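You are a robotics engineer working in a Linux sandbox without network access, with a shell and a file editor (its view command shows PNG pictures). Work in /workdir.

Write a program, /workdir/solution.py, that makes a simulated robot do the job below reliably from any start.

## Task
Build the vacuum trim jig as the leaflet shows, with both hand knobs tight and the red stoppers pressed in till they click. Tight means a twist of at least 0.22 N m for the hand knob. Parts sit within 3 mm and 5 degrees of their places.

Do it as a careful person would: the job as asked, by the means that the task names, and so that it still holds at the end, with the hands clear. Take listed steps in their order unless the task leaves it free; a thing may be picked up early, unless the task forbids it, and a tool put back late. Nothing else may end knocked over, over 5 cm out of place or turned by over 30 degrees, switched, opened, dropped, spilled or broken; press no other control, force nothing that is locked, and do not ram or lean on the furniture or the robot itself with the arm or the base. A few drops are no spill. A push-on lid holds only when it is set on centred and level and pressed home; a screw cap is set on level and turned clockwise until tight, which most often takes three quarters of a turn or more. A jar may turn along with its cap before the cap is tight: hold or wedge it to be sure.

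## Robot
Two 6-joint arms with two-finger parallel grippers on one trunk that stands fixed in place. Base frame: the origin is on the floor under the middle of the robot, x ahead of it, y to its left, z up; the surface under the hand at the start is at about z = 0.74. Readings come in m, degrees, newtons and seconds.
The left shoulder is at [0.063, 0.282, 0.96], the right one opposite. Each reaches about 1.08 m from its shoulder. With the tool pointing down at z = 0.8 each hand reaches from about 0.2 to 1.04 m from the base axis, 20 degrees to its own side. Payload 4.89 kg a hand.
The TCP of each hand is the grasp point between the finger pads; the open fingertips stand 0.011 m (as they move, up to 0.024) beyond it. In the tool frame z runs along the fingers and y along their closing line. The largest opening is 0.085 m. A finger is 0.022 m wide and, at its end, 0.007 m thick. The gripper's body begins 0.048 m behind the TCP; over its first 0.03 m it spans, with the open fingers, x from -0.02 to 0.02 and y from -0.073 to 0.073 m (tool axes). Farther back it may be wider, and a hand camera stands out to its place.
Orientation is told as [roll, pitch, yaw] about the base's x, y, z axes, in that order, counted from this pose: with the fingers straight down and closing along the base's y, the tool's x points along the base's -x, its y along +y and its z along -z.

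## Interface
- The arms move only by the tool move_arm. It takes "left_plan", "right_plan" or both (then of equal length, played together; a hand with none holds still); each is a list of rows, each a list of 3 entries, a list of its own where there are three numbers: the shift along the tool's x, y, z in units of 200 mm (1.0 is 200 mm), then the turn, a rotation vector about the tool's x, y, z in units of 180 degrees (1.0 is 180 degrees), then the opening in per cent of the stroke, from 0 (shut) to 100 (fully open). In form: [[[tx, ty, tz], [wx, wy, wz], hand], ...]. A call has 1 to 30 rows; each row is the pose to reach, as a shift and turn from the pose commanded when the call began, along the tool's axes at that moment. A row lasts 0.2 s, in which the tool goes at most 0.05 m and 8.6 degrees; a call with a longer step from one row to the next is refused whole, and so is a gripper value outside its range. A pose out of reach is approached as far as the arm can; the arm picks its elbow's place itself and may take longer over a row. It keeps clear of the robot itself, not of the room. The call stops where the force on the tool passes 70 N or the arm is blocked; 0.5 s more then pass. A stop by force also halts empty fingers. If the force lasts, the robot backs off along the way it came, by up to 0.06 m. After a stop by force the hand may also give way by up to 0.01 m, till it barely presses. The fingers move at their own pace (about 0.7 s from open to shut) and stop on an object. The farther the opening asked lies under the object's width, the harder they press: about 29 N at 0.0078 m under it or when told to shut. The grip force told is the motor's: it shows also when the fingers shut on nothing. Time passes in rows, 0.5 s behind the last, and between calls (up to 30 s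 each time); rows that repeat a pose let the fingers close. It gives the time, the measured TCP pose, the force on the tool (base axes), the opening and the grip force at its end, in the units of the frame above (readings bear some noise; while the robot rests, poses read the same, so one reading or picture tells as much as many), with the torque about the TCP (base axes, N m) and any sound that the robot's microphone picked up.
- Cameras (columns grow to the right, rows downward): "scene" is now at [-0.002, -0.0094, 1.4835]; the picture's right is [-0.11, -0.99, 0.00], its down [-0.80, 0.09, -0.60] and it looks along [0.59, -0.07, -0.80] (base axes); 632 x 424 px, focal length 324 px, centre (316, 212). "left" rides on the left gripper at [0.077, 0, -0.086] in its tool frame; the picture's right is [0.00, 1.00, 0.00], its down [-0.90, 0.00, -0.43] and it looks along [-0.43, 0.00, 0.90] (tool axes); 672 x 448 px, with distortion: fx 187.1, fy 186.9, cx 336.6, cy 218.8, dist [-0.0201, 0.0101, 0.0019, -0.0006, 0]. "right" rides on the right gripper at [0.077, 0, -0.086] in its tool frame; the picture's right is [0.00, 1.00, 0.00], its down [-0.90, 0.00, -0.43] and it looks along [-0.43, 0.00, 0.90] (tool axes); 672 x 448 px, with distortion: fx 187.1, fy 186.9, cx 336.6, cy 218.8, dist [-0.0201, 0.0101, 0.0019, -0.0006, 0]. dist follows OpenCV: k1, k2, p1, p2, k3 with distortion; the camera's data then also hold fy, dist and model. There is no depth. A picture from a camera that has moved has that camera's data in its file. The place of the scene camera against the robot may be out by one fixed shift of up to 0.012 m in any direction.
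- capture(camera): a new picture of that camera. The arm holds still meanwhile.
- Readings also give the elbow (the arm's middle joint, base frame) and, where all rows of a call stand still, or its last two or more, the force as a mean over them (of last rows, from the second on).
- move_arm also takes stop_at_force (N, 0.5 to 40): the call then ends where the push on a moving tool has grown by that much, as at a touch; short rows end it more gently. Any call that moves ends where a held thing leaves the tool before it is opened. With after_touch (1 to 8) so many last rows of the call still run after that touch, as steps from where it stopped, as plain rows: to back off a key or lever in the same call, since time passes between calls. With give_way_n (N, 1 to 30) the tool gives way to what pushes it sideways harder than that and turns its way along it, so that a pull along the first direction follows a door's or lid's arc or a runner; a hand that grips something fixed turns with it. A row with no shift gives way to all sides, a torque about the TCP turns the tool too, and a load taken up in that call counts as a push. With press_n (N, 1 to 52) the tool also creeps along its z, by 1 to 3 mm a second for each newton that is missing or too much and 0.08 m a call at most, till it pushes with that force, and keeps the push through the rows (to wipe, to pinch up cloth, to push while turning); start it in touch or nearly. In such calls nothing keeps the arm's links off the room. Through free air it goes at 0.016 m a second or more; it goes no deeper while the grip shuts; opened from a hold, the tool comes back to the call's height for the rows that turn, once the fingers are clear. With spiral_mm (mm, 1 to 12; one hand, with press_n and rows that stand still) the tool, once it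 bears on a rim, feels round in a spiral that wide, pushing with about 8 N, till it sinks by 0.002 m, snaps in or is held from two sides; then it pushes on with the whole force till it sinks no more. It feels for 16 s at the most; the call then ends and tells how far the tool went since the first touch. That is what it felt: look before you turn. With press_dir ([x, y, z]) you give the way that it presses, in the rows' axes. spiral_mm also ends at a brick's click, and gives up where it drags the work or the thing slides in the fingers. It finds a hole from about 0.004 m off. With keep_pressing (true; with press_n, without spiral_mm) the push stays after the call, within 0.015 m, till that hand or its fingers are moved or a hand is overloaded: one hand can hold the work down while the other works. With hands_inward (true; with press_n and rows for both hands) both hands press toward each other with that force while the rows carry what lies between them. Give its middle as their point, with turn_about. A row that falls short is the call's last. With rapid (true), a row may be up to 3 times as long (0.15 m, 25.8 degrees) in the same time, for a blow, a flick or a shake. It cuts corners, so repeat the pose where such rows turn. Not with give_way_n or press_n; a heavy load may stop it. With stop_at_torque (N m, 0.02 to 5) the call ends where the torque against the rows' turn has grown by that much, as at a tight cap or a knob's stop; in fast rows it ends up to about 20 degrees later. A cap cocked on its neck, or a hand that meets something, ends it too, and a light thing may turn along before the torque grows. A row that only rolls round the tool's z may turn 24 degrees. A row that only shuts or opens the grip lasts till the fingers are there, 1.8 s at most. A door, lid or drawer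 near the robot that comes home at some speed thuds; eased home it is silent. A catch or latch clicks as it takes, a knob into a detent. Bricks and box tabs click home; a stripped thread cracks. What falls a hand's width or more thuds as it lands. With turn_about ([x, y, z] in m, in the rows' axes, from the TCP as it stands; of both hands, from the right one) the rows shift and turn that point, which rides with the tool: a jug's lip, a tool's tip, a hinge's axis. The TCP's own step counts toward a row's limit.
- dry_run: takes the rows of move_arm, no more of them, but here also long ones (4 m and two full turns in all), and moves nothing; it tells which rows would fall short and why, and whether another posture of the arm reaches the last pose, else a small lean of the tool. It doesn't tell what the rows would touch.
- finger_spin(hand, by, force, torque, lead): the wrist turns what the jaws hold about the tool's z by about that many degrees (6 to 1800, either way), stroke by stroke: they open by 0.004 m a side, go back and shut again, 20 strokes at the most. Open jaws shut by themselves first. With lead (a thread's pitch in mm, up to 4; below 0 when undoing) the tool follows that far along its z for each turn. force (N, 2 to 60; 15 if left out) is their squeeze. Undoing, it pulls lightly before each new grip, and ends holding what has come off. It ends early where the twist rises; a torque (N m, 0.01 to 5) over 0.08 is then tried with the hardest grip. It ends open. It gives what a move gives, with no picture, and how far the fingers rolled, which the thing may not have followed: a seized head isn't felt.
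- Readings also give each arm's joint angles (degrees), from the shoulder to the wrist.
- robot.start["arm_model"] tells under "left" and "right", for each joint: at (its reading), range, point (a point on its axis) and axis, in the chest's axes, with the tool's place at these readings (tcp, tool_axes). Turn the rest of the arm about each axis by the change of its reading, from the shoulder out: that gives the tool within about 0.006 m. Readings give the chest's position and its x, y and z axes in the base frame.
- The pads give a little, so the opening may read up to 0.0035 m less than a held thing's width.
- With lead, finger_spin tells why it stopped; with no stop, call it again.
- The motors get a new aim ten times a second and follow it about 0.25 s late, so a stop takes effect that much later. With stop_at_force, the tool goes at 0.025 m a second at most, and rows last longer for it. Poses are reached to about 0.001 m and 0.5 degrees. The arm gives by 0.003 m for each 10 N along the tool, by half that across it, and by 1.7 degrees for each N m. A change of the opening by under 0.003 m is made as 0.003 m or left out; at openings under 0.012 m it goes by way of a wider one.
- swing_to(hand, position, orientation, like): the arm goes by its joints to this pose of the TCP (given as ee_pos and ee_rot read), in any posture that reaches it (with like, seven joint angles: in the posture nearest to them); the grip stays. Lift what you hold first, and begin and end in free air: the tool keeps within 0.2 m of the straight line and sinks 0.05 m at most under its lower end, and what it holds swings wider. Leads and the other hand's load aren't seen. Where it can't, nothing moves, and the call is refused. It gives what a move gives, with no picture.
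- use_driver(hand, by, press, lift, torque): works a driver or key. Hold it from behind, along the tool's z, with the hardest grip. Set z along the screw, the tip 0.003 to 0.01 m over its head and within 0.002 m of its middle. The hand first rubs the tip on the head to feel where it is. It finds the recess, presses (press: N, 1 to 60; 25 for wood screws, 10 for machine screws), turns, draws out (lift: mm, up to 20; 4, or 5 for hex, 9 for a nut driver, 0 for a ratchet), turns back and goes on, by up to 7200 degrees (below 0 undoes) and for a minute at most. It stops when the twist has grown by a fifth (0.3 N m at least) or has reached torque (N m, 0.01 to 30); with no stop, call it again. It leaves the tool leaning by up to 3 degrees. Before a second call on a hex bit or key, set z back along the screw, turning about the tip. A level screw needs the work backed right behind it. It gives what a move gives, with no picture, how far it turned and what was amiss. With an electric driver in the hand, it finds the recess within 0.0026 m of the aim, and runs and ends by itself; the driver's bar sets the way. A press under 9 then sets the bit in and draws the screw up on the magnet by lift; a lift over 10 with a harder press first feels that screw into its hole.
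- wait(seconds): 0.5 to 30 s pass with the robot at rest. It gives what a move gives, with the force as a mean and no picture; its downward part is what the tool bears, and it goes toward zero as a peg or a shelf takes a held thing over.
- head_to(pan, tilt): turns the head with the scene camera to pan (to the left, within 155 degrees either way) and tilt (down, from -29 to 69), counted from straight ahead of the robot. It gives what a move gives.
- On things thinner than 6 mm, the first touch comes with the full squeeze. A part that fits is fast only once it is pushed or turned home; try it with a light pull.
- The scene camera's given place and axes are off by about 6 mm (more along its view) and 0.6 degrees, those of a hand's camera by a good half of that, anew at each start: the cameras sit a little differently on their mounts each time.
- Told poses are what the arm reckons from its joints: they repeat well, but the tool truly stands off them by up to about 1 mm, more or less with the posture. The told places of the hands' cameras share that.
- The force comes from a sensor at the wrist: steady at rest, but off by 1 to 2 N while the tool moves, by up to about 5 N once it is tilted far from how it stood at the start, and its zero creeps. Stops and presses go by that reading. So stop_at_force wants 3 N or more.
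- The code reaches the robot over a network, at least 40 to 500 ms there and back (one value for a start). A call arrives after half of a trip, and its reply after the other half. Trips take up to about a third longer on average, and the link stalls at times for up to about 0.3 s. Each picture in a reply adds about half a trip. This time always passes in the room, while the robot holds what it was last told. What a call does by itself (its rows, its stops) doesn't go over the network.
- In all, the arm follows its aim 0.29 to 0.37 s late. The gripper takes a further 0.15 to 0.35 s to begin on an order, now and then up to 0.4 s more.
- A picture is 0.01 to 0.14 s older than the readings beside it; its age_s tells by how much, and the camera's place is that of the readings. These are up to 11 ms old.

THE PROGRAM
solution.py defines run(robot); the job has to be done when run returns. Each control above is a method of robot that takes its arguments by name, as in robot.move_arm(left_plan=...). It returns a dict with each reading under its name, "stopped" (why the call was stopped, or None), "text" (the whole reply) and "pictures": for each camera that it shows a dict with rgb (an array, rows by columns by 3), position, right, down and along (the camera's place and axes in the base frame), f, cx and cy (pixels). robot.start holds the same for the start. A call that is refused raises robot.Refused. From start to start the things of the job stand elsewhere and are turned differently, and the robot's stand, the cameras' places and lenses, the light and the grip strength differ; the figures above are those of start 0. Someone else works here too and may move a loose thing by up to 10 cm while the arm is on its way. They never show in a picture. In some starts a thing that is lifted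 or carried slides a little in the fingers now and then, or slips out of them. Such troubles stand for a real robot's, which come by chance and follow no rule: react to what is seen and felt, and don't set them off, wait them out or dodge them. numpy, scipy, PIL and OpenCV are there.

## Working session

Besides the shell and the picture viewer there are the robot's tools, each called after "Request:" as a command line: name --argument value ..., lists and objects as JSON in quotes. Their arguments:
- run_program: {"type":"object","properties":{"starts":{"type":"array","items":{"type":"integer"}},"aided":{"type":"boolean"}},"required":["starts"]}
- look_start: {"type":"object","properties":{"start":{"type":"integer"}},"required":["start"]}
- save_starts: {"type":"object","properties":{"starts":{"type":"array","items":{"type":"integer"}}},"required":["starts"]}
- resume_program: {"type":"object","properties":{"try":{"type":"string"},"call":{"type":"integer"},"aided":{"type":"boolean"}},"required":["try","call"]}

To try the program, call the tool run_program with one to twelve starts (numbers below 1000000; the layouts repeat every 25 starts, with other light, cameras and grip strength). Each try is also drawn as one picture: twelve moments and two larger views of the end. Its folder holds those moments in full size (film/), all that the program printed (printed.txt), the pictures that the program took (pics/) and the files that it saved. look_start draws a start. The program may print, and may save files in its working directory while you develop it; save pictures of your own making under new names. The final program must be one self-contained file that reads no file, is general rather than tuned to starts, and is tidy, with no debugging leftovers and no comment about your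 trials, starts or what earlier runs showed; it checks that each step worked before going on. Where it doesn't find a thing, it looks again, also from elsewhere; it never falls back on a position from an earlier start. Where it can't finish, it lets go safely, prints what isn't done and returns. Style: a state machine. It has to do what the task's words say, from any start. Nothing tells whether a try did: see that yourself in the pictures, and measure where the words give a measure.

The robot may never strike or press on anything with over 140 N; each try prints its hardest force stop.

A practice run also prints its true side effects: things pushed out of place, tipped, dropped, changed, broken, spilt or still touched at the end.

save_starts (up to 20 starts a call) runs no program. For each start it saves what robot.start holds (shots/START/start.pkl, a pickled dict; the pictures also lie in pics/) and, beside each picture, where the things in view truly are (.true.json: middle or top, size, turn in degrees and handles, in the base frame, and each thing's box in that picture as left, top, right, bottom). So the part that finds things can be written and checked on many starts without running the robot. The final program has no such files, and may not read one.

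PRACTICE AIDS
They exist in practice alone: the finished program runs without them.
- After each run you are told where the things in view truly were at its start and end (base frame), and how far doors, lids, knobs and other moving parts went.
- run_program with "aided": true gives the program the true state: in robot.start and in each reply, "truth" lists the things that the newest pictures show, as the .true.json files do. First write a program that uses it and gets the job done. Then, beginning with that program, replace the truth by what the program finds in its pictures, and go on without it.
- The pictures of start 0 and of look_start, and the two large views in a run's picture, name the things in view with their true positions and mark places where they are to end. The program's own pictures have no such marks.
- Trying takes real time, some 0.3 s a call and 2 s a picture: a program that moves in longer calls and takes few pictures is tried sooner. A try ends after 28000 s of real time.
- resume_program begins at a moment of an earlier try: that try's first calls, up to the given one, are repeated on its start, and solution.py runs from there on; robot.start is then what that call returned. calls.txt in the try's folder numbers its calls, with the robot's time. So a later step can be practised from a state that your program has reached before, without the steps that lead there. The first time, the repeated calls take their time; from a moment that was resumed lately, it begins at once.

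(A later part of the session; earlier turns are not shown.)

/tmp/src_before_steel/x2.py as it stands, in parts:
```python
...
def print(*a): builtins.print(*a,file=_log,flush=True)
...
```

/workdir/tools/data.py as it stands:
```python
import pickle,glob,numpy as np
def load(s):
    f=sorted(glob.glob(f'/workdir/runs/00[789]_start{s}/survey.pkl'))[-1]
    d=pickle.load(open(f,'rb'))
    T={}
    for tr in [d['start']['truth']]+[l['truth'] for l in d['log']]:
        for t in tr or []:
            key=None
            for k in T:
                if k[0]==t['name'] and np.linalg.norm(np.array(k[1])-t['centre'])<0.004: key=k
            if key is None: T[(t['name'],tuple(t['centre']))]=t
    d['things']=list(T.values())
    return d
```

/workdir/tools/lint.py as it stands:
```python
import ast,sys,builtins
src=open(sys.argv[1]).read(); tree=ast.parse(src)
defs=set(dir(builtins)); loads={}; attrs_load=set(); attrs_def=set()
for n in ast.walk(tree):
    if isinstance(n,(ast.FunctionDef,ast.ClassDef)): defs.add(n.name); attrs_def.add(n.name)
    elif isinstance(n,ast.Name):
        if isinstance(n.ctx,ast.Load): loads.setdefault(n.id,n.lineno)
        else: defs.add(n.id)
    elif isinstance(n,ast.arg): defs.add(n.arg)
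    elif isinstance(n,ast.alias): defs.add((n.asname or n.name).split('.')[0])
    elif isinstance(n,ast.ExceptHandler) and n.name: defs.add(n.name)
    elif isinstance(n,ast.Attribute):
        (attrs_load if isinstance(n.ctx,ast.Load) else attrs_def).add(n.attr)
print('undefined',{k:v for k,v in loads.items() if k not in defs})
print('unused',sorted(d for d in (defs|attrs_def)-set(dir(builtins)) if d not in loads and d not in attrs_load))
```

```bash
cd /workdir; cat > tools/lg.sh <<'E'
#!/bin/bash
# lg.sh RUN from to
awk -v a=${2:-0} -v b=${3:-99999} '$1+0>=a && $1+0<=b' /workdir/runs/$1*/log.txt | grep -vE "==|play|route|settle|over |entered|home |held |hold |base seen|host|gripped|stroke|SLID|missing \[\]|entry height" | sed -E 's/np.float64//g; s/ +/ /g; s/ level \[[^]]*\]//' | cut -c1-${4:-150}
E
chmod +x tools/lg.sh; tools/lg.sh 041_start128 100 99999 | grep -vE "SEATED|fetch .* edges 0.[5-9]| height|put down .*edges" | head -230
```

```text
 114.3 found rack [ -9.66 -217.27 12.5 ] tilt 0
 114.3 found long wall [-225.98 0.55 31.51] tilt 0
 114.3 found long wall [-296.01 -58.04 31.5 ] tilt 0
 114.3 found nest [ 429.14 -161.5 14.01] tilt 0
 114.3 found gasket [-422.32 -39.23 15.99] tilt 0
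 114.3 found crown [ 223.92 -213.06 11.01] tilt 0
 114.3 found baffle [ 316.49 -100.55 27.5 ] tilt 0
 114.3 found hose wall [356.65 75.97 27.5 ] tilt 0
 114.3 found plain wall [262.36 75.32 27.5 ] tilt 0
 114.3 found bushing [ -17.84 -140.37 12.19] tilt 0
 114.3 found stopper [ -90.2 -115.77 10.4 ] tilt 180
 114.3 found bushing [214.12 2.07 12.33] tilt 0
 114.3 found stopper [ 113.85 -138.79 10.76] tilt 0
 114.3 found ring [-137.34 -237.21 24.12] tilt 0
 114.3 found ring [-323.02 -44.83 5.22] tilt 0
 114.3 found knob [ 77.42 -258.13 29.71] tilt 100
 114.3 found dowel [-235.33 -263.2 17.18] tilt 0
 114.3 found knob [ -25.6 -246.59 29.55] tilt 88
 114.3 found ball [-306.25 -254.47 20.09] tilt 0
 114.3 found dowel [-150.61 -120.63 17.13] tilt 0
 114.3 found ball [-222.09 -223.39 20.02] tilt 0
 155.2 inspect ball moved 0.2 0.0 tilt 0 ball 50/0.64
 155.2 plan ball left cost 2.0 tilts 15 15 w 0.016 seat [-153. -66. 11.] drop 0.006
 187.2 RETRY ball
 196.5 RETRY ball
 210.8 RETRY ball
 224.9 RETRY ball
 252.4 inspect ball moved 0.2 0.0 tilt 0 ball 36/0.59 ball 36/0.59 dowel 11/0.27 ring -3/0.21
 252.4 plan ball left cost 2.7 tilts 30 30 w 0.016 seat [153. -66. 11.] drop 0.006
 258.0 fetch ball moved 0.3 0.0 edges 0.49 colour 1.00 len 45
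 291.1 inspect bushing moved 0.2 0.0 tilt 0 bushing 131/0.80
 291.1 plan bushing left cost 0.7 tilts 0 0 w 0.024 seat [-153. 66. 9.5] drop 0.003
 326.8 inspect bushing moved 0.5 0.0 tilt 0 bushing 132/0.77
 326.8 plan bushing left cost 1.3 tilts 15 15 w 0.024 seat [153. 66. 9.5] drop 0.006
 352.3 plan long wall left cost 2.7 tilts 20 20 w 0.016 seat [ 0. 52. 17.] drop 0.002
 387.2 RETRY long wall
 405.8 plan long wall left cost 2.8 tilts 20 20 w 0.016 seat ASIDE 0 drop 0.002
 415.6 SETBACK 1 the long wall had to be put down too often
 426.2 aside long wall foot -0.2 [ 0.2 -0.8 1.9]
 428.4 search [ 299.78 -204.83 15.01]
 438.8 plan long wall right cost 0.4 tilts 0 0 w 0.016 seat [ 0. -52. 17.] drop 0.002
 481.1 plan hose wall left cost 1.2 tilts 20 20 w 0.015 seat [115. 0. 25.] drop 0.0
 521.4 plan baffle right cost 0.3 tilts 0 0 w 0.015 seat [ 0. 0. 25.] drop 0.0
 554.7 plan plain wall right cost 1.0 tilts 10 10 w 0.015 seat [-115. 0. 25.] drop 0.0
 584.2 plan gasket left cost 15.6 tilts 30 30 w 0.016 seat ASIDE 0 drop 0.01
 601.6 SETBACK 1 the gasket had to be put down too often
 614.8 aside gasket foot 8.3 [ 0.4 -0.4 0.4]
 617.0 search [319.79 74.26 15.01]
 635.1 LOST gasket
 635.1 found gasket [319.69 74.46 12.75] tilt 5
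 635.1 plan gasket right cost 0.9 tilts 5 0 w 0.016 seat [ 0. 0. 80.] drop 0.004
 681.2 plan nest right cost 0.5 tilts 0 0 w 0.042 seat [ 0. 0. 84.] drop 0.0
 708.9 RETRY nest
 728.5 shift [-32. -23. 0.]
 745.1 inspect ring moved 0.7 0.0 tilt 0 ring 134/0.82
 745.1 plan ring right cost 1.9 tilts 15 15 w 0.022 seat [80. 0. 96.] drop 0.003
 793.3 inspect ring moved 0.4 0.0 tilt 0 ring 132/0.88
 793.3 plan ring left cost 2.7 tilts 30 30 w 0.022 seat [-80. 0. 96.] drop 0.003
 836.9 inspect knob moved 0.9 3.8 tilt 85 knob 227/0.65 dowel 4/0.34 knob 227/0.65
 836.9 plan knob right cost 7.9 tilts 27 60 w 0.044 seat ASIDE 0 drop 0.0
 862.5 SETBACK 1 the knob had to be put down too often
 872.9 aside knob foot 1.7 [-1.1 0.7 0.8]
 889.9 inspect knob moved 1.4 2.4 tilt 102 knob 234/0.59 dowel -4/0.35 knob 235/0.59
 889.9 plan knob left cost 7.3 tilts 57 45 w 0.044 seat ASIDE 0 drop 0.0
 916.3 SETBACK 2 the knob had to be put down too often
 926.4 aside knob foot 0.7 [ 0. -0.4 2.2]
 935.7 inspect knob moved 1.0 0.1 tilt 0 knob 146/0.61
 935.7 plan knob right cost 0.9 tilts 0 0 w 0.012 seat [-80. 0. 106.] drop 0.0
 972.1 touch [0.14 0.1 6.5 ]
 980.2 pull -6.8
1084.6 inspect knob moved 0.7 0.4 tilt 0 knob 141/0.59 dowel -6/0.30 knob 142/0.59
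1084.6 plan knob left cost inf tilts 75 75 w 0.012 seat [ 80. 0. 106.] drop 0.0
1094.2 inspect knob moved 0.3 0.0 tilt 0 knob 157/0.63
1094.2 plan knob left cost inf tilts 75 75 w 0.012 seat [ 80. 0. 106.] drop 0.0
1094.2 SETBACK 2 the hand finds no way to take the knob
1094.2 DRAG knob left [-18.36 -23.73 0. ] cost 0.8
1113.0 LOST knob
1113.0 search [ 389.74 -223.65 15.01]
1125.0 found knob [ 377.92 -194.15 9.47] tilt 102
1138.4 inspect knob moved 0.2 1.1 tilt 102 knob 240/0.52 dowel 24/0.12 knob 240/0.52
1138.4 plan knob left cost inf tilts 93 75 w 0.012 seat [ 80. 0. 106.] drop 0.0
1153.5 inspect knob moved 0.2 0.9 tilt 102 knob 239/0.52 dowel 22/0.12 knob 240/0.53
1153.5 plan knob left cost inf tilts 93 75 w 0.012 seat [ 80. 0. 106.] drop 0.0
1153.5 SETBACK 4 the hand finds no way to take the knob
1153.5 DRAG knob left [-21.42 -21. 0. ] cost 1.3
1167.8 LOST knob
1167.8 search [ 407.7 -196.14 15.01]
1180.0 found knob [ 378.24 -194.2 9.68] tilt 98
1193.5 inspect knob moved 0.3 4.7 tilt 102 knob 235/0.54 dowel 28/0.11 knob 235/0.54
1193.5 plan knob left cost inf tilts 93 75 w 0.012 seat [ 80. 0. 106.] drop 0.0
1208.0 inspect knob moved 0.3 1.1 tilt 102 knob 213/0.50 dowel 29/0.09 knob 213/0.50
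1208.0 plan knob left cost inf tilts 93 75 w 0.012 seat [ 80. 0. 106.] drop 0.0
1208.0 SETBACK 6 the hand finds no way to take the knob
1208.0 DRAG knob left [-21.04 -21.38 0. ] cost 1.3
1225.1 LOST knob
1225.1 search [ 408.06 -195.46 15.01]
1237.4 found knob [ 377.89 -194.6 9.49] tilt 102
1250.8 inspect knob moved 0.6 0.0 tilt 102 knob 237/0.55 dowel 24/0.11 knob 237/0.55
1250.8 plan knob right cost 9.3 tilts 57 45 w 0.044 seat ASIDE 0 drop 0.0
1275.8 SETBACK 7 the knob had to be put down too often
1284.7 aside knob foot -1.0 [1.8 0.9 2.5]
1293.8 inspect knob moved 2.4 0.5 tilt 0 knob 151/0.71
1293.8 plan knob right cost 2.7 tilts 0 0 w 0.012 seat [ 80. 0. 106.] drop 0.0
1318.3 touch [-0.17 0.44 7.02]
1326.4 pull -3.8
1431.8 inspect dowel moved 0.9 0.0 tilt 0 dowel 46/0.53 dowel 46/0.52
1431.8 plan dowel left cost 0.7 tilts 15 15 w 0.01 seat [-28. 0. 100.] drop 0.0
1446.4 fetch dowel moved 0.6 0.0 edges 0.31 colour 0.99 len 27
1483.2 inspect dowel moved 0.8 1.8 tilt 2 dowel 25/0.47 dowel 28/0.53
1483.2 plan dowel left cost 0.6 tilts 14 15 w 0.01 seat [ 28. 0. 100.] drop 0.0
1531.7 inspect stopper moved 0.6 0.0 tilt 0 stopper 82/0.80
1531.7 plan stopper right cost 1.2 tilts 0 0 w 0.018000000000000002 seat [-62. -32. 87.] drop 0.003
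1569.3 RETRY stopper
1579.4 RETRY stopper
1589.8 RETRY stopper
1626.5 inspect stopper moved 0.8 0.0 tilt 180 stopper 107/0.66 stopper 107/0.66
1626.5 plan stopper right cost 12.8 tilts 45 45 w 0.018000000000000002 seat ASIDE 90 drop 0.0
1660.8 SETBACK 1 the stopper had to be put down too often
1670.7 aside stopper foot 8.1 [1.7 2.3 1.8]
1686.8 inspect stopper moved 1.3 6.6 tilt 97 stopper 120/0.57 stopper 120/0.56
1686.8 plan stopper right cost 6.2 tilts 7 21 w 0.018000000000000002 seat ASIDE 69 drop 0.0
1719.7 SETBACK 2 the stopper had to be put down too often
1727.4 aside stopper foot 1.3 [1. 1.1 2.3]
1742.6 inspect stopper moved 5.8 27.6 tilt 96 stopper 31/0.24 stopper 118/0.54
1742.6 plan stopper right cost 6.2 tilts 6 21 w 0.018000000000000002 seat ASIDE 69 drop 0.0
1774.9 SETBACK 3 the stopper had to be put down too often
1782.7 aside stopper foot 0.9 [0.7 0.9 2.5]
1798.1 inspect stopper moved 5.1 26.2 tilt 95 stopper 38/0.29 stopper 122/0.57
1798.1 plan stopper right cost 6.2 tilts 5 21 w 0.018000000000000002 seat ASIDE 69 drop 0.0
1831.8 SETBACK 4 the stopper had to be put down too often
1839.6 aside stopper foot 1.1 [1.1 1. 2.1]
1855.1 inspect stopper moved 4.6 27.2 tilt 96 stopper 34/0.27 stopper 119/0.55
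1855.1 plan stopper right cost 6.2 tilts 6 21 w 0.018000000000000002 seat ASIDE 69 drop 0.0
1888.6 SETBACK 5 the stopper had to be put down too often
1896.5 aside stopper foot 0.8 [0.7 0.4 2. ]
1912.4 inspect stopper moved 5.8 25.4 tilt 95 stopper 33/0.26 stopper 116/0.54
1912.4 plan stopper right cost 6.2 tilts 5 21 w 0.018000000000000002 seat ASIDE 69 drop 0.0
1947.0 SETBACK 6 the stopper had to be put down too often
1955.0 aside stopper foot 1.4 [0.7 0.7 1.8]
1970.3 inspect stopper moved 3.8 22.0 tilt 91 stopper 40/0.27 stopper 120/0.56
1970.3 plan stopper right cost 6.1 tilts 16 6 w 0.018000000000000002 seat ASIDE 69 drop 0.0
2004.7 SETBACK 7 the stopper had to be put down too often
2012.4 aside stopper foot 0.3 [ 0.5 -0.4 1.1]
2027.6 inspect stopper moved 0.2 0.7 tilt 69 stopper 120/0.59 stopper 120/0.59
2027.6 plan stopper right cost 3.9 tilts 54 15 w 0.018000000000000002 seat [ 62. -32. 87.] drop 0.003
2065.3 SETBACK 8 the stopper does not sit in its seat
2065.3 LOST stopper
2065.3 search [-26.32 25.23 112.05]
2085.2 found stopper [-33.09 33.89 105.28] tilt 94
2098.1 inspect stopper moved 0.6 0.8 tilt 95 stopper 116/0.54 stopper 117/0.55
2098.1 plan stopper right cost 9.9 tilts 18 36 w 0.018000000000000002 seat ASIDE 69 drop 0.0
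2132.8 SETBACK 9 the stopper had to be put down too often
2142.8 aside stopper foot 0.6 [1.5 1.2 1.5]
2158.6 inspect stopper moved 4.5 26.8 tilt 96 stopper 35/0.25 stopper 120/0.56
2158.6 plan stopper right cost 6.2 tilts 6 21 w 0.018000000000000002 seat ASIDE 69 drop 0.0
2193.1 SETBACK 10 the stopper had to be put down too often
2200.8 aside stopper foot 1.0 [1.4 0.6 1.7]
2216.1 inspect stopper moved 5.5 22.5 tilt 92 stopper 34/0.26 stopper 122/0.57
2216.1 plan stopper right cost 6.1 tilts 17 6 w 0.018000000000000002 seat ASIDE 69 drop 0.0
2248.3 SETBACK 11 the stopper had to be put down too often
2255.7 aside stopper foot 0.6 [ 0.2 -0.4 0.9]
2270.9 inspect stopper moved 0.6 0.7 tilt 69 stopper 116/0.57 stopper 116/0.57
2270.9 plan stopper right cost 3.9 tilts 54 15 w 0.018000000000000002 seat [ 62. -32. 87.] drop 0.003
2304.5 SETBACK 12 the stopper does not sit in its seat
2304.5 LOST stopper
2304.5 search [-28.3 26.04 112.05]
2324.2 found stopper [-30.83 36.25 105.46] tilt 96
2337.2 inspect stopper moved 0.2 2.2 tilt 94 stopper 112/0.54 stopper 113/0.54
2337.2 plan stopper right cost 10.3 tilts 16 21 w 0.018000000000000002 seat ASIDE 69 drop 0.0
2368.2 SETBACK 13 the stopper had to be put down too often
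2378.1 aside stopper foot 0.1 [ 0.7 -0.3 1.3]
2393.5 inspect stopper moved 4.3 24.8 tilt 94 stopper 26/0.15 stopper 123/0.58
2393.5 plan stopper right cost 6.2 tilts 19 6 w 0.018000000000000002 seat ASIDE 69 drop 0.0
2426.2 SETBACK 14 the stopper had to be put down too often
2433.8 aside stopper foot 1.3 [-0.1 -0.4 1.7]
2448.9 inspect stopper moved 4.7 27.2 tilt 96 stopper 39/0.27 stopper 119/0.54
2448.9 plan stopper right cost 6.2 tilts 6 21 w 0.018000000000000002 seat ASIDE 69 drop 0.0
2481.5 SETBACK 15 the stopper had to be put down too often
2489.1 aside stopper foot 0.6 [0.7 0.6 1.6]
2504.4 inspect stopper moved 5.2 26.5 tilt 95 stopper 42/0.27 stopper 119/0.54
2504.4 plan stopper right cost 6.2 tilts 5 21 w 0.018000000000000002 seat ASIDE 69 drop 0.0
2536.8 SETBACK 16 the stopper had to be put down too often
2544.4 aside stopper foot 1.5 [1.2 0.7 2.5]
2559.8 inspect stopper moved 5.3 23.0 tilt 92 stopper 32/0.25 stopper 118/0.55
2559.8 plan stopper right cost 6.2 tilts 17 6 w 0.018000000000000002 seat ASIDE 69 drop 0.0
2592.0 SETBACK 17 the stopper had to be put down too often
2599.7 aside stopper foot 0.4 [ 0.2 -0.6 1.7]
2614.8 inspect stopper moved 0.2 1.2 tilt 69 stopper 119/0.58 stopper 119/0.57
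2614.8 plan stopper right cost 3.9 tilts 54 15 w 0.018000000000000002 seat [ 62. -32. 87.] drop 0.003
2656.8 SETBACK 18 the stopper does not sit in its seat
2656.8 LOST stopper
2656.8 search [-25.99 26.42 112.05]
2676.5 found stopper [-34.01 33.59 104.96] tilt 95
2689.5 inspect stopper moved 1.2 1.0 tilt 95 stopper 119/0.56 stopper 119/0.56
2689.5 plan stopper right cost 9.8 tilts 18 36 w 0.018000000000000002 seat ASIDE 69 drop 0.0
2721.7 SETBACK 19 the stopper had to be put down too often
2731.8 aside stopper foot 1.3 [2.1 0.9 2.1]
2747.9 inspect stopper moved 5.7 26.3 tilt 95 stopper 30/0.24 stopper 120/0.56
2747.9 plan stopper right cost 6.2 tilts 5 21 w 0.018000000000000002 seat ASIDE 69 drop 0.0
2781.3 SETBACK 20 the stopper had to be put down too often
2789.1 aside stopper foot -0.4 [ 1. -0.3 1.7]
2804.7 inspect stopper moved 4.2 22.4 tilt 92 stopper 39/0.27 stopper 118/0.57
2804.7 plan stopper right cost 6.2 tilts 2 21 w 0.018000000000000002 seat ASIDE 69 drop 0.0
2838.8 SETBACK 21 the stopper had to be put down too often
2846.2 aside stopper foot -0.2 [ 0.6 -0.6 3.7]
```

```bash
cd /workdir; awk '$1+0>=2027 && $1+0<=2066' runs/041_start128/log.txt | grep -vE "route|settle|play.* 3 \{\}|play.*rapid" | sed -E 's/np.float64//g; s/ +/ /g' | cut -c1-200; tools/lg.sh 041_start141 100 99999 | grep -vE "SEATED|fetch .* edges 0.[5-9]| height|put down .*edges" | head -150
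```

```text
2027.6 inspect stopper moved 0.2 0.7 tilt 69 stopper 120/0.59 stopper 120/0.59
2027.6 == plan call 760 real 3322 cpu 375 mem 627 stopper
2027.6 plan stopper right cost 3.9 tilts 54 15 w 0.018000000000000002 seat [ 62. -32. 87.] drop 0.003
2027.6 == fetch call 760 real 3324 cpu 377 mem 627 stopper
2033.9 fetch stopper moved 0.2 0.6 edges 0.63 colour 0.95 len 33
2037.9 play r 11 {'stop_at_force': 6} off [ 0.36 0.41 -0.31] F [-1.4 -2.9 -0.1] w 33.6 
2039.7 play r 1 {} off [ 0.26 0.41 -0.41] F [-1.3 -2.7 0.1] w 17.5 
2039.7 gripped 17.5 for 18.0 33.6
2039.7 == carry call 764 real 3340 cpu 377 mem 627 stopper
2044.7 == aim call 765 real 3348 cpu 377 mem 627 stopper
2044.7 held 0.51
2044.7 SLID? 0.51 -> 0.68 ((0.006436713217996652), (0.5406667850010153))
2044.7 hold [-3.97 0.07 5.06] [-0.01 -0.54 0. ]
2044.7 base seen [ 0.24 0.22 -0.56] [ 0.04 0.01 -0.01] length 477 edges 0.62
2044.7 host nest [-0.46 0.28] edges 0.74
2049.1 play r 3 {'stop_at_force': 4} off [-0.17 1.28 -0.09] F [0.4 0.2 0.1] w 17.5 
2053.9 == insert call 770 real 3368 cpu 379 mem 627 stopper
2053.9 over part off [-0.19 -0.15 10.57] [ -0.24 0.23 -30.06] F [0.2 0.5 0.5] T [-0.08 0.03 0. ]
2056.3 play r 4 {'stop_at_force': 4} off [0.86 0.35 0.9 ] F [1.4 1. 1.7] w 17.5 stopped in row 4 (right hand): FORCE 
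2056.3 entered part off [ 0.95 -0.27 6.2 ] [ -0.17 0.11 -30.13] F [1.4 1. 1.7] T [-0.06 0.07 -0.01]
2057.8 play r 2 {'stop_at_force': 8} off [-0.2 0.1 2.82] F [4.5 3.7 4.8] w 17.5 
2057.8 home part off [ 1.09 -0.11 5.88] [ -0.15 -0.21 -30.21] F [4.5 3.7 4.8] T [-0.03 0.04 -0.05]
2057.8 held 0.67
2057.8 hold [-0.1 0.02 0.05] [ 0.02 -0.17 -0. ]
2057.8 height 6.7
2057.8 == release call 773 real 3401 cpu 379 mem 627 stopper
2061.3 == verify call 774 real 3414 cpu 379 mem 627 stopper
2061.3 base seen [ 0.04 -0.29 -0.77] [0.04 0.02 0. ] length 536 edges 0.66
2061.3 SEATED stopper [0.98 0.72 0.37] [-0.15 0.03 0. ] level [0.02 0.02 0. ] edges 0.10 colour 0.39
2065.3 base seen [-0.19 0.49 -0.32] [ 0.04 -0.04 -0.03] length 713 edges 0.74
2065.3 SEATED stopper [-0.15 0.43 -0.13] [-0.01 -0.05 -0. ] level [-0.05 0.06 -0. ] edges 0.17 colour 0.35
2065.3 SETBACK 8 the stopper does not sit in its seat
2065.3 LOST stopper
2065.3 == choose call 777 real 3423 cpu 380 mem 627 stopper
2065.3 == search call 777 real 3423 cpu 380 mem 627 stopper
2065.3 search [-26.32 25.23 112.05]
 141.4 inspect ball moved 1.0 0.6 tilt 48 ball 63/0.46 ball 64/0.46 dowel 30/0.27 knob -19/0.15 ring 25/0.24
 141.4 plan ball left cost 2.7 tilts 3 45 w 0.016 seat [153. -66. 11.] drop 0.009000000000000001
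 188.3 inspect ball moved 0.4 0.0 tilt 0 ball 37/0.45 ball 38/0.46 dowel 29/0.31 knob -24/0.21 ring -4/0.23
 188.3 plan ball left cost 1.3 tilts 15 15 w 0.016 seat [-153. -66. 11.] drop 0.003
 196.3 fetch ball moved 0.7 0.0 edges 0.44 colour 0.74 len 36
 231.2 inspect bushing moved 0.7 1.9 tilt 2 bushing 148/0.73
 231.2 plan bushing right cost 0.7 tilts 2 0 w 0.024 seat [153. 66. 9.5] drop 0.003
 252.2 RETRY bushing
 276.3 inspect bushing moved 0.5 0.0 tilt 0 bushing 133/0.73
 276.3 plan bushing right cost 2.9 tilts 30 30 w 0.024 seat [-153. 66. 9.5] drop 0.006
 304.7 plan long wall left cost 1.9 tilts 10 10 w 0.016 seat [ 0. -52. 17.] drop 0.002
 334.8 plan long wall left cost 3.6 tilts 30 30 w 0.016 seat ASIDE 0 drop 0.002
 343.3 SETBACK 1 the long wall had to be put down too often
 353.9 aside long wall foot 0.2 [-1.1 -2. 0.5]
 355.7 search [ 399.64 -224.77 15. ]
 364.8 plan long wall right cost 0.4 tilts 0 0 w 0.016 seat [ 0. 52. 17.] drop 0.002
 395.2 plan hose wall right cost 0.9 tilts 10 10 w 0.015 seat [115. 0. 25.] drop 0.0
 420.2 plan baffle right cost 0.4 tilts 0 0 w 0.015 seat [ 0. 0. 25.] drop 0.0
 446.0 plan plain wall right cost 3.2 tilts 0 0 w 0.015 seat ASIDE 0 drop 0.0
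 454.7 SETBACK 1 the plain wall had to be put down too often
 456.3 LOST plain wall
 460.0 search [319.28 114.12 15. ]
 475.4 found plain wall [314.14 100.9 9.06] tilt 86
 475.4 plan plain wall right cost 17.1 tilts 30 60 w 0.055 seat ASIDE 90 drop 0.0
 493.8 SETBACK 3 the plain wall had to be put down too often
 502.9 aside plain wall foot 6.8 [ 2.2 -0.3 0.4]
 504.8 search [239.82 -84.69 15. ]
 517.5 LOST plain wall
 517.5 found plain wall [253.28 -97.46 7.44] tilt 88
 517.5 plan plain wall right cost 16.7 tilts 30 60 w 0.055 seat ASIDE 90 drop 0.0
 535.3 SETBACK 4 the plain wall had to be put down too often
 542.8 aside plain wall foot -0.7 [ 1.8 -0.6 2.7]
 544.7 search [240.26 -84.85 15. ]
 557.5 plan plain wall left cost 2.8 tilts 50 40 w 0.015 seat [-115. 0. 25.] drop 0.0
 592.6 plan gasket left cost 5.2 tilts 40 40 w 0.016 seat [ 0. 0. 80.] drop 0.01
 622.5 plan nest right cost 0.5 tilts 0 0 w 0.042 seat [ 0. 0. 84.] drop 0.0
 651.7 RETRY nest
 667.6 shift [-37. -18. 0.]
 681.4 inspect ring moved 0.4 0.0 tilt 0 ring 93/0.83
 681.4 plan ring right cost 1.1 tilts 0 0 w 0.022 seat [80. 0. 96.] drop 0.0
 724.2 inspect ring moved 0.8 0.0 tilt 0 ring 71/0.77
 724.2 plan ring left cost 1.8 tilts 15 15 w 0.022 seat [-80. 0. 96.] drop 0.0
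 776.7 inspect knob moved 0.3 4.0 tilt 91 knob 262/0.62 dowel 27/0.35 knob 260/0.62
 776.7 plan knob left cost 11.1 tilts 10 12 w 0.03 seat ASIDE 102 drop 0.0
 793.8 SETBACK 1 the knob had to be put down too often
 802.5 aside knob foot 0.8 [0.7 0.7 0.7]
 816.6 inspect knob moved 1.4 0.9 tilt 180 knob 223/0.61 dowel 22/0.36 knob 223/0.61
 816.6 plan knob left cost 16.4 tilts 0 0 w 0.044 seat ASIDE 180 drop 0.0
 834.8 SETBACK 2 the knob had to be put down too often
 844.9 aside knob foot 0.3 [0. 0.1 0.3]
 856.6 inspect knob moved 1.3 0.9 tilt 102 knob 281/0.62 dowel 33/0.19 knob 281/0.62
 856.6 plan knob right cost 7.4 tilts 57 45 w 0.044 seat ASIDE 0 drop 0.0
 879.8 SETBACK 3 the knob had to be put down too often
 882.7 LOST knob
 886.2 search [354.85 -66.13 15. ]
 900.7 found knob [250.05 3.63 15.17] tilt 180
 913.4 inspect knob moved 1.4 1.6 tilt 178 knob 232/0.61 dowel 26/0.19 knob 233/0.62
 913.4 plan knob right cost 13.9 tilts 61 18 w 0.044 seat ASIDE 102 drop 0.0
 932.0 SETBACK 5 the knob had to be put down too often
 940.5 aside knob foot 0.8 [ 0.5 -0.3 1.2]
 954.6 inspect knob moved 1.5 0.6 tilt 102 knob 241/0.61 dowel 27/0.21 knob 246/0.62
 954.6 plan knob right cost 7.4 tilts 57 45 w 0.044 seat ASIDE 0 drop 0.0
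 974.0 SETBACK 6 the knob had to be put down too often
 984.2 aside knob foot 1.2 [ 1.3 -0.5 1.9]
 992.3 inspect knob moved 2.2 0.2 tilt 0 knob 167/0.68
 992.3 plan knob right cost 0.9 tilts 0 0 w 0.012 seat [ 80. 0. 106.] drop 0.0
1021.0 touch [0.48 0.11 5.8 ]
1028.5 pull -5.2
1132.7 inspect knob moved 1.8 1.7 tilt 178 knob 247/0.62 dowel 31/0.25 knob 247/0.62
1132.7 plan knob left cost inf tilts 105 75 w 0.012 seat [-80. 0. 106.] drop 0.0
1146.0 inspect knob moved 0.4 1.3 tilt 179 knob 249/0.64 dowel 36/0.15 knob 249/0.64
1146.0 plan knob left cost inf tilts 106 75 w 0.012 seat [-80. 0. 106.] drop 0.0
1146.0 SETBACK 2 the hand finds no way to take the knob
1146.0 DRAG knob right [ 0.07 -30. 0. ] cost 1.0
1160.7 LOST knob
1160.7 search [ 382.01 -143.93 15. ]
1171.1 found knob [ 378.96 -146.5 15.29] tilt 180
1183.4 inspect knob moved 0.9 0.5 tilt 179 knob 249/0.65 dowel 25/0.12 knob 251/0.65
1183.4 plan knob left cost inf tilts 105 75 w 0.012 seat [-80. 0. 106.] drop 0.0
1196.0 inspect knob moved 0.3 0.6 tilt 179 knob 250/0.64 dowel 26/0.15 knob 251/0.65
1196.0 plan knob left cost inf tilts 106 75 w 0.012 seat [-80. 0. 106.] drop 0.0
1196.0 SETBACK 4 the hand finds no way to take the knob
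1196.0 DRAG knob right [ 0.99 -29.98 0. ] cost 1.0
1211.0 LOST knob
1211.0 search [ 399.51 -124.92 15. ]
1221.4 found knob [ 394.88 -127.19 15.03] tilt 180
1233.5 inspect knob moved 1.4 0.6 tilt 179 knob 256/0.65 dowel 33/0.17 knob 257/0.65
1233.5 plan knob left cost inf tilts 105 75 w 0.012 seat [-80. 0. 106.] drop 0.0
1246.2 inspect knob moved 0.2 0.7 tilt 179 knob 244/0.63 dowel 25/0.17 knob 244/0.63
1246.2 plan knob left cost inf tilts 106 75 w 0.012 seat [-80. 0. 106.] drop 0.0
1246.2 SETBACK 6 the hand finds no way to take the knob
1246.2 DRAG knob right [-20.84 -21.58 0. ] cost 1.0
1261.2 LOST knob
1261.2 search [ 424.16 -126.75 15. ]
1271.2 found knob [ 413.12 -122.58 17.11] tilt 179
1283.0 inspect knob moved 1.3 1.0 tilt 180 knob 245/0.64 dowel 26/0.12 knob 255/0.65
1283.0 plan knob left cost inf tilts 105 75 w 0.012 seat [-80. 0. 106.] drop 0.0
1295.8 inspect knob moved 0.4 0.8 tilt 179 knob 246/0.63 dowel 26/0.15 knob 245/0.63
1295.8 plan knob left cost inf tilts 106 75 w 0.012 seat [-80. 0. 106.] drop 0.0
1295.8 SETBACK 8 the hand finds no way to take the knob
1295.8 DRAG knob right [ 27.57 -11.82 0. ] cost 1.0
1310.4 LOST knob
1310.4 search [402.36 -95.02 15. ]
1321.7 found knob [ 413.29 -116.57 14.99] tilt 180
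1333.8 inspect knob moved 1.7 0.4 tilt 180 knob 248/0.64 dowel 16/0.29 knob 250/0.65
1333.8 plan knob left cost inf tilts 105 75 w 0.012 seat [-80. 0. 106.] drop 0.0
1346.4 inspect knob moved 0.3 0.5 tilt 179 knob 248/0.64 dowel 26/0.37 knob 248/0.64
1346.4 plan knob left cost inf tilts 106 75 w 0.012 seat [-80. 0. 106.] drop 0.0
1346.4 SETBACK 10 the hand finds no way to take the knob
1346.4 DRAG knob right [ 19.58 -22.73 0. ] cost 1.0
1360.7 LOST knob
1360.7 search [414.89 -86.21 15. ]
1371.9 found knob [ 415.53 -104.5 14.9 ] tilt 180
1383.7 inspect knob moved 1.6 0.4 tilt 180 knob 253/0.65 dowel 26/0.13 knob 255/0.65
1383.7 plan knob left cost inf tilts 105 75 w 0.012 seat [-80. 0. 106.] drop 0.0
1396.5 inspect knob moved 0.2 0.4 tilt 179 knob 247/0.64 dowel 17/0.28 knob 240/0.62
1396.5 plan knob left cost inf tilts 106 75 w 0.012 seat [-80. 0. 106.] drop 0.0
1396.5 SETBACK 12 the hand finds no way to take the knob
1396.5 DRAG knob right [29.99 -0.6 0. ] cost 1.0
1410.5 LOST knob
1410.5 search [394.12 -82.59 15. ]
1421.8 found knob [398.2 -86.92 9.58] tilt 102
1434.0 inspect knob moved 1.1 3.3 tilt 99 knob 193/0.58 dowel 26/0.23 knob 204/0.64
1434.0 plan knob left cost inf tilts 93 75 w 0.012 seat [-80. 0. 106.] drop 0.0
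1447.1 inspect knob moved 0.6 1.5 tilt 100 knob 194/0.62 dowel 24/0.08 knob 186/0.59
1447.1 plan knob left cost inf tilts 94 75 w 0.012 seat [-80. 0. 106.] drop 0.0
1447.1 SETBACK 14 the hand finds no way to take the knob
1447.1 DRAG knob right [29.98 -1.02 0. ] cost 1.0
1464.2 LOST knob
1464.2 search [377.6 -65.07 15. ]
1475.2 found knob [398.3 -87.84 9.7 ] tilt 102
1487.2 inspect knob moved 0.2 0.2 tilt 102 knob 210/0.62 dowel 26/0.17 knob 210/0.62
1487.2 plan knob left cost inf tilts 93 75 w 0.012 seat [-80. 0. 106.] drop 0.0
1500.6 inspect knob moved 0.1 0.0 tilt 102 knob 188/0.61 dowel 35/0.22 knob 189/0.61
1500.6 plan knob left cost inf tilts 93 75 w 0.012 seat [-80. 0. 106.] drop 0.0
1500.6 SETBACK 16 the hand finds no way to take the knob
1500.6 DRAG knob right [-23.14 -19.1 0. ] cost 1.2
1515.0 LOST knob
1515.0 search [428.05 -90.73 15. ]
1526.0 found knob [398.57 -88.24 9.56] tilt 102
1537.7 inspect knob moved 1.2 2.8 tilt 99 knob 217/0.65 dowel 23/0.15 knob 218/0.65
1537.7 plan knob left cost inf tilts 92 75 w 0.012 seat [-80. 0. 106.] drop 0.0
1550.6 inspect knob moved 1.0 2.8 tilt 102 knob 180/0.59 dowel 33/0.22 knob 180/0.59
1550.6 plan knob left cost inf tilts 93 75 w 0.012 seat [-80. 0. 106.] drop 0.0
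1550.6 SETBACK 18 the hand finds no way to take the knob
1550.6 DRAG knob right [-23.08 -19.17 0. ] cost 1.2
1564.3 LOST knob
1564.3 search [428.7 -91.23 15. ]
1575.1 found knob [400.25 -88.78 9.54] tilt 102
1586.4 inspect knob moved 0.2 0.1 tilt 102 knob 211/0.61 dowel 26/0.17 knob 211/0.61
```

```bash
cd /workdir; grep -h -B1 -A1 "SLID" runs/04[01]*/log.txt | python -c "
import sys,re
L=[l for l in sys.stdin]
print(len(L))"; for r in runs/04[01]*; do awk -v r=$r '/==/{k=$NF; st=$3} / held /{h=$3} /SLID/{s=$5} / hold \[/{ if ($0 !~ /\[ *-?0\.[0-9]* +-?0\.[0-9]* +-?0\.[0-9]* *\]/ || 0) print substr(r,6), st, k, h, s, $0; s=""}' $r/log.txt; done | sed -E 's/ +/ /g' | awk '{gsub(/[\[\]]/," "); n=NF; x=$(n-5); z=$(n-3); if (x*x+z*z>4.5) print}' | cut -c1-120
```

```text
503
040_start100 set_aside knob 0.70 612.5 hold   2.21 -0.01 -0.54   -0.04 2.89 0.03 
040_start103 aim wall 0.61 527.5 hold  2.39 0.03 0.27   0.11 1. 0.24 
040_start103 insert wall 0.22 0.62 1261.2 hold   5.39 0.01 -0.97   -0.01 18.62 0.  
040_start103 set_aside gasket 0.37 0.82 1566.2 hold  -0.14 0.53 4.53   -3.46 -0.14 -0.23 
040_start114 insert dowel 0.41 0.73 1452.8 hold  -6.19 0. 0.54    -0. -10.6 -0.  
040_start114 insert stopper 0.52 0.67 1543.0 hold  9.66 0. 9.72    0.01 22.34 0.  
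040_start116 aim ball 0.49 0.68 382.8 hold  -0.1 0.07 -3.29   -0.05 -1.78 0.01 
041_start117 set_aside knob 0.67 718.6 hold  1.24 0.26 1.9     0.03 3.5 -0.1  
041_start141 aim gasket 0.27 0.79 606.5 hold  3.21 0.18 3.27   -0.86 3.55 0.66 
041_start141 aim ring 0.74 745.3 hold  2.28 0.13 0.69    0.08 -1.52 -0.01 
```

```bash
cd /workdir/tools; export OMP_NUM_THREADS=1 OPENBLAS_NUM_THREADS=1; ls ../runs/041_start128 | grep -E "see_07[5-7]"; grep -n "def draw" -A22 lib.py
```

```text
see_0752_hold.pkl
see_0760_inspect.pkl
see_0762_fetch.pkl
see_0766_hold.pkl
see_0773_hold.pkl
see_0775_seated.pkl
see_0777_seated.pkl
7:def draw(view,things,scale=2,crop=None,colour=(0,255,0),mask=False,occl=True):
8-    im=view.rgb.copy()
9-    if mask: im[view.open==0]=im[view.open==0]//2+np.array([0,0,100],np.uint8)
10-    x0,y0,x1,y1=crop or (0,0,im.shape[1],im.shape[0])
11-    im=cv2.warpAffine(im,np.array([[scale,0,(0.5-x0)*scale-0.5],[0,scale,(0.5-y0)*scale-0.5]],float),(int((x1-x0)*scale),int((y1-y0)*scale)),flags=cv2.INTER_CUBIC)
12-    for i,(shape,T) in enumerate([(t.shape,t.pose) for t in things]):
13-        p,a,l=(q[0] for q in shape.outline(apply(inverse(T),view.eye)[None]))
14-        P=apply(T,p[l>0])
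15-        if occl: P=P[~hidden_by(things[:i]+things[i+1:],P,view.eye)]
16-        uv=view.project(P); uv=uv[view.shows(uv)]
17-        for u in (uv+0.5-(x0,y0))*scale-0.5: cv2.circle(im,(int(round(u[0])),int(round(u[1]))),0 if scale<3 else 1,colour,-1)
18-    return im
19-def sheet(ims,cols,f='/workdir/view/a.png'):
20-    h=max(i.shape[0] for i in ims); w=max(i.shape[1] for i in ims)
21-    W=np.zeros((h*((len(ims)+cols-1)//cols),w*cols,3),np.uint8)
22-    for k,i in enumerate(ims): W[k//cols*h:k//cols*h+i.shape[0],k%cols*w:k%cols*w+i.shape[1]]=i
23-    cv2.imwrite(f,W[...,::-1])
24-def label(im,t,row=0):
25-    cv2.putText(im,str(t),(2,12+12*row),0,0.42,(0,0,0),3); cv2.putText(im,str(t),(2,12+12*row),0,0.42,(255,255,0),1); return im
26-def truth_base(d):
27-    b=[t for t in d['things'] if t['name']=='jig base'][0]; return flat_pose(*b['centre'][:2],TABLE,b['yaw'])
28-def calibrated(s,tags=('survey','calib')):
29-    d=load(s); M=pickle.load(open('/workdir/view/mounts.pkl','rb')); cams={h:Camera() for h in HANDS}; vs=[]
```

```bash
cd /workdir; wc -l src/*; ls; ls tools; cat tools/build.sh
```

```text
   152 src/a_kin.py
   222 src/b_shape.py
   164 src/c_parts.py
    45 src/d_hand.py
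   369 src/e_view.py
   130 src/f_find.py
   251 src/g_small.py
   123 src/gg_fallen.py
   326 src/h_plan.py
   188 src/i_arm.py
   235 src/j_job.py
   554 src/k_job.py
    33 src/x1.py
    86 src/x2.py
    30 src/x3.py
    20 src/x4.py
    20 src/x5.py
    14 src/x6.py
    34 src/x7.py
    27 src/x8.py
    29 src/xlib.py
    39 src/xrig.py
    59 src/y_dev.py
  3150 total
__pycache__
pics
runs
shots
solution.py
src
start0
tools
view
build.sh
cal0.py
calall.py
col0.py
col1.py
crops0.py
data.py
dim_base.py
dim_parts.py
dims.py
drops.py
ed.py
geo.py
handpic.py
leaf.py
lg.sh
lib.py
lint.py
mont.py
odd.py
ortho0.py
pk.py
see.py
survey.py
t_adopt.py
t_bad.py
t_base.py
t_big.py
t_big2.py
t_cal.py
t_fall.py
t_fetch.py
t_flip.py
t_fplan.py
t_jam.py
t_leaf.py
t_nov.py
t_one.py
t_plan.py
t_seat.py
t_small.py
t_small2.py
t_small3.py
t_sv.py
t_why.py
#!/bin/bash
cd /workdir
if [ "$1" = final ]; then cat src/[a-w]*_*.py | grep -v '#D$' > solution.py; else cat src/[a-w]*_*.py src/y_dev.py $@ > solution.py; fi
python -m py_compile solution.py && wc -l solution.py && python tools/lint.py solution.py
```

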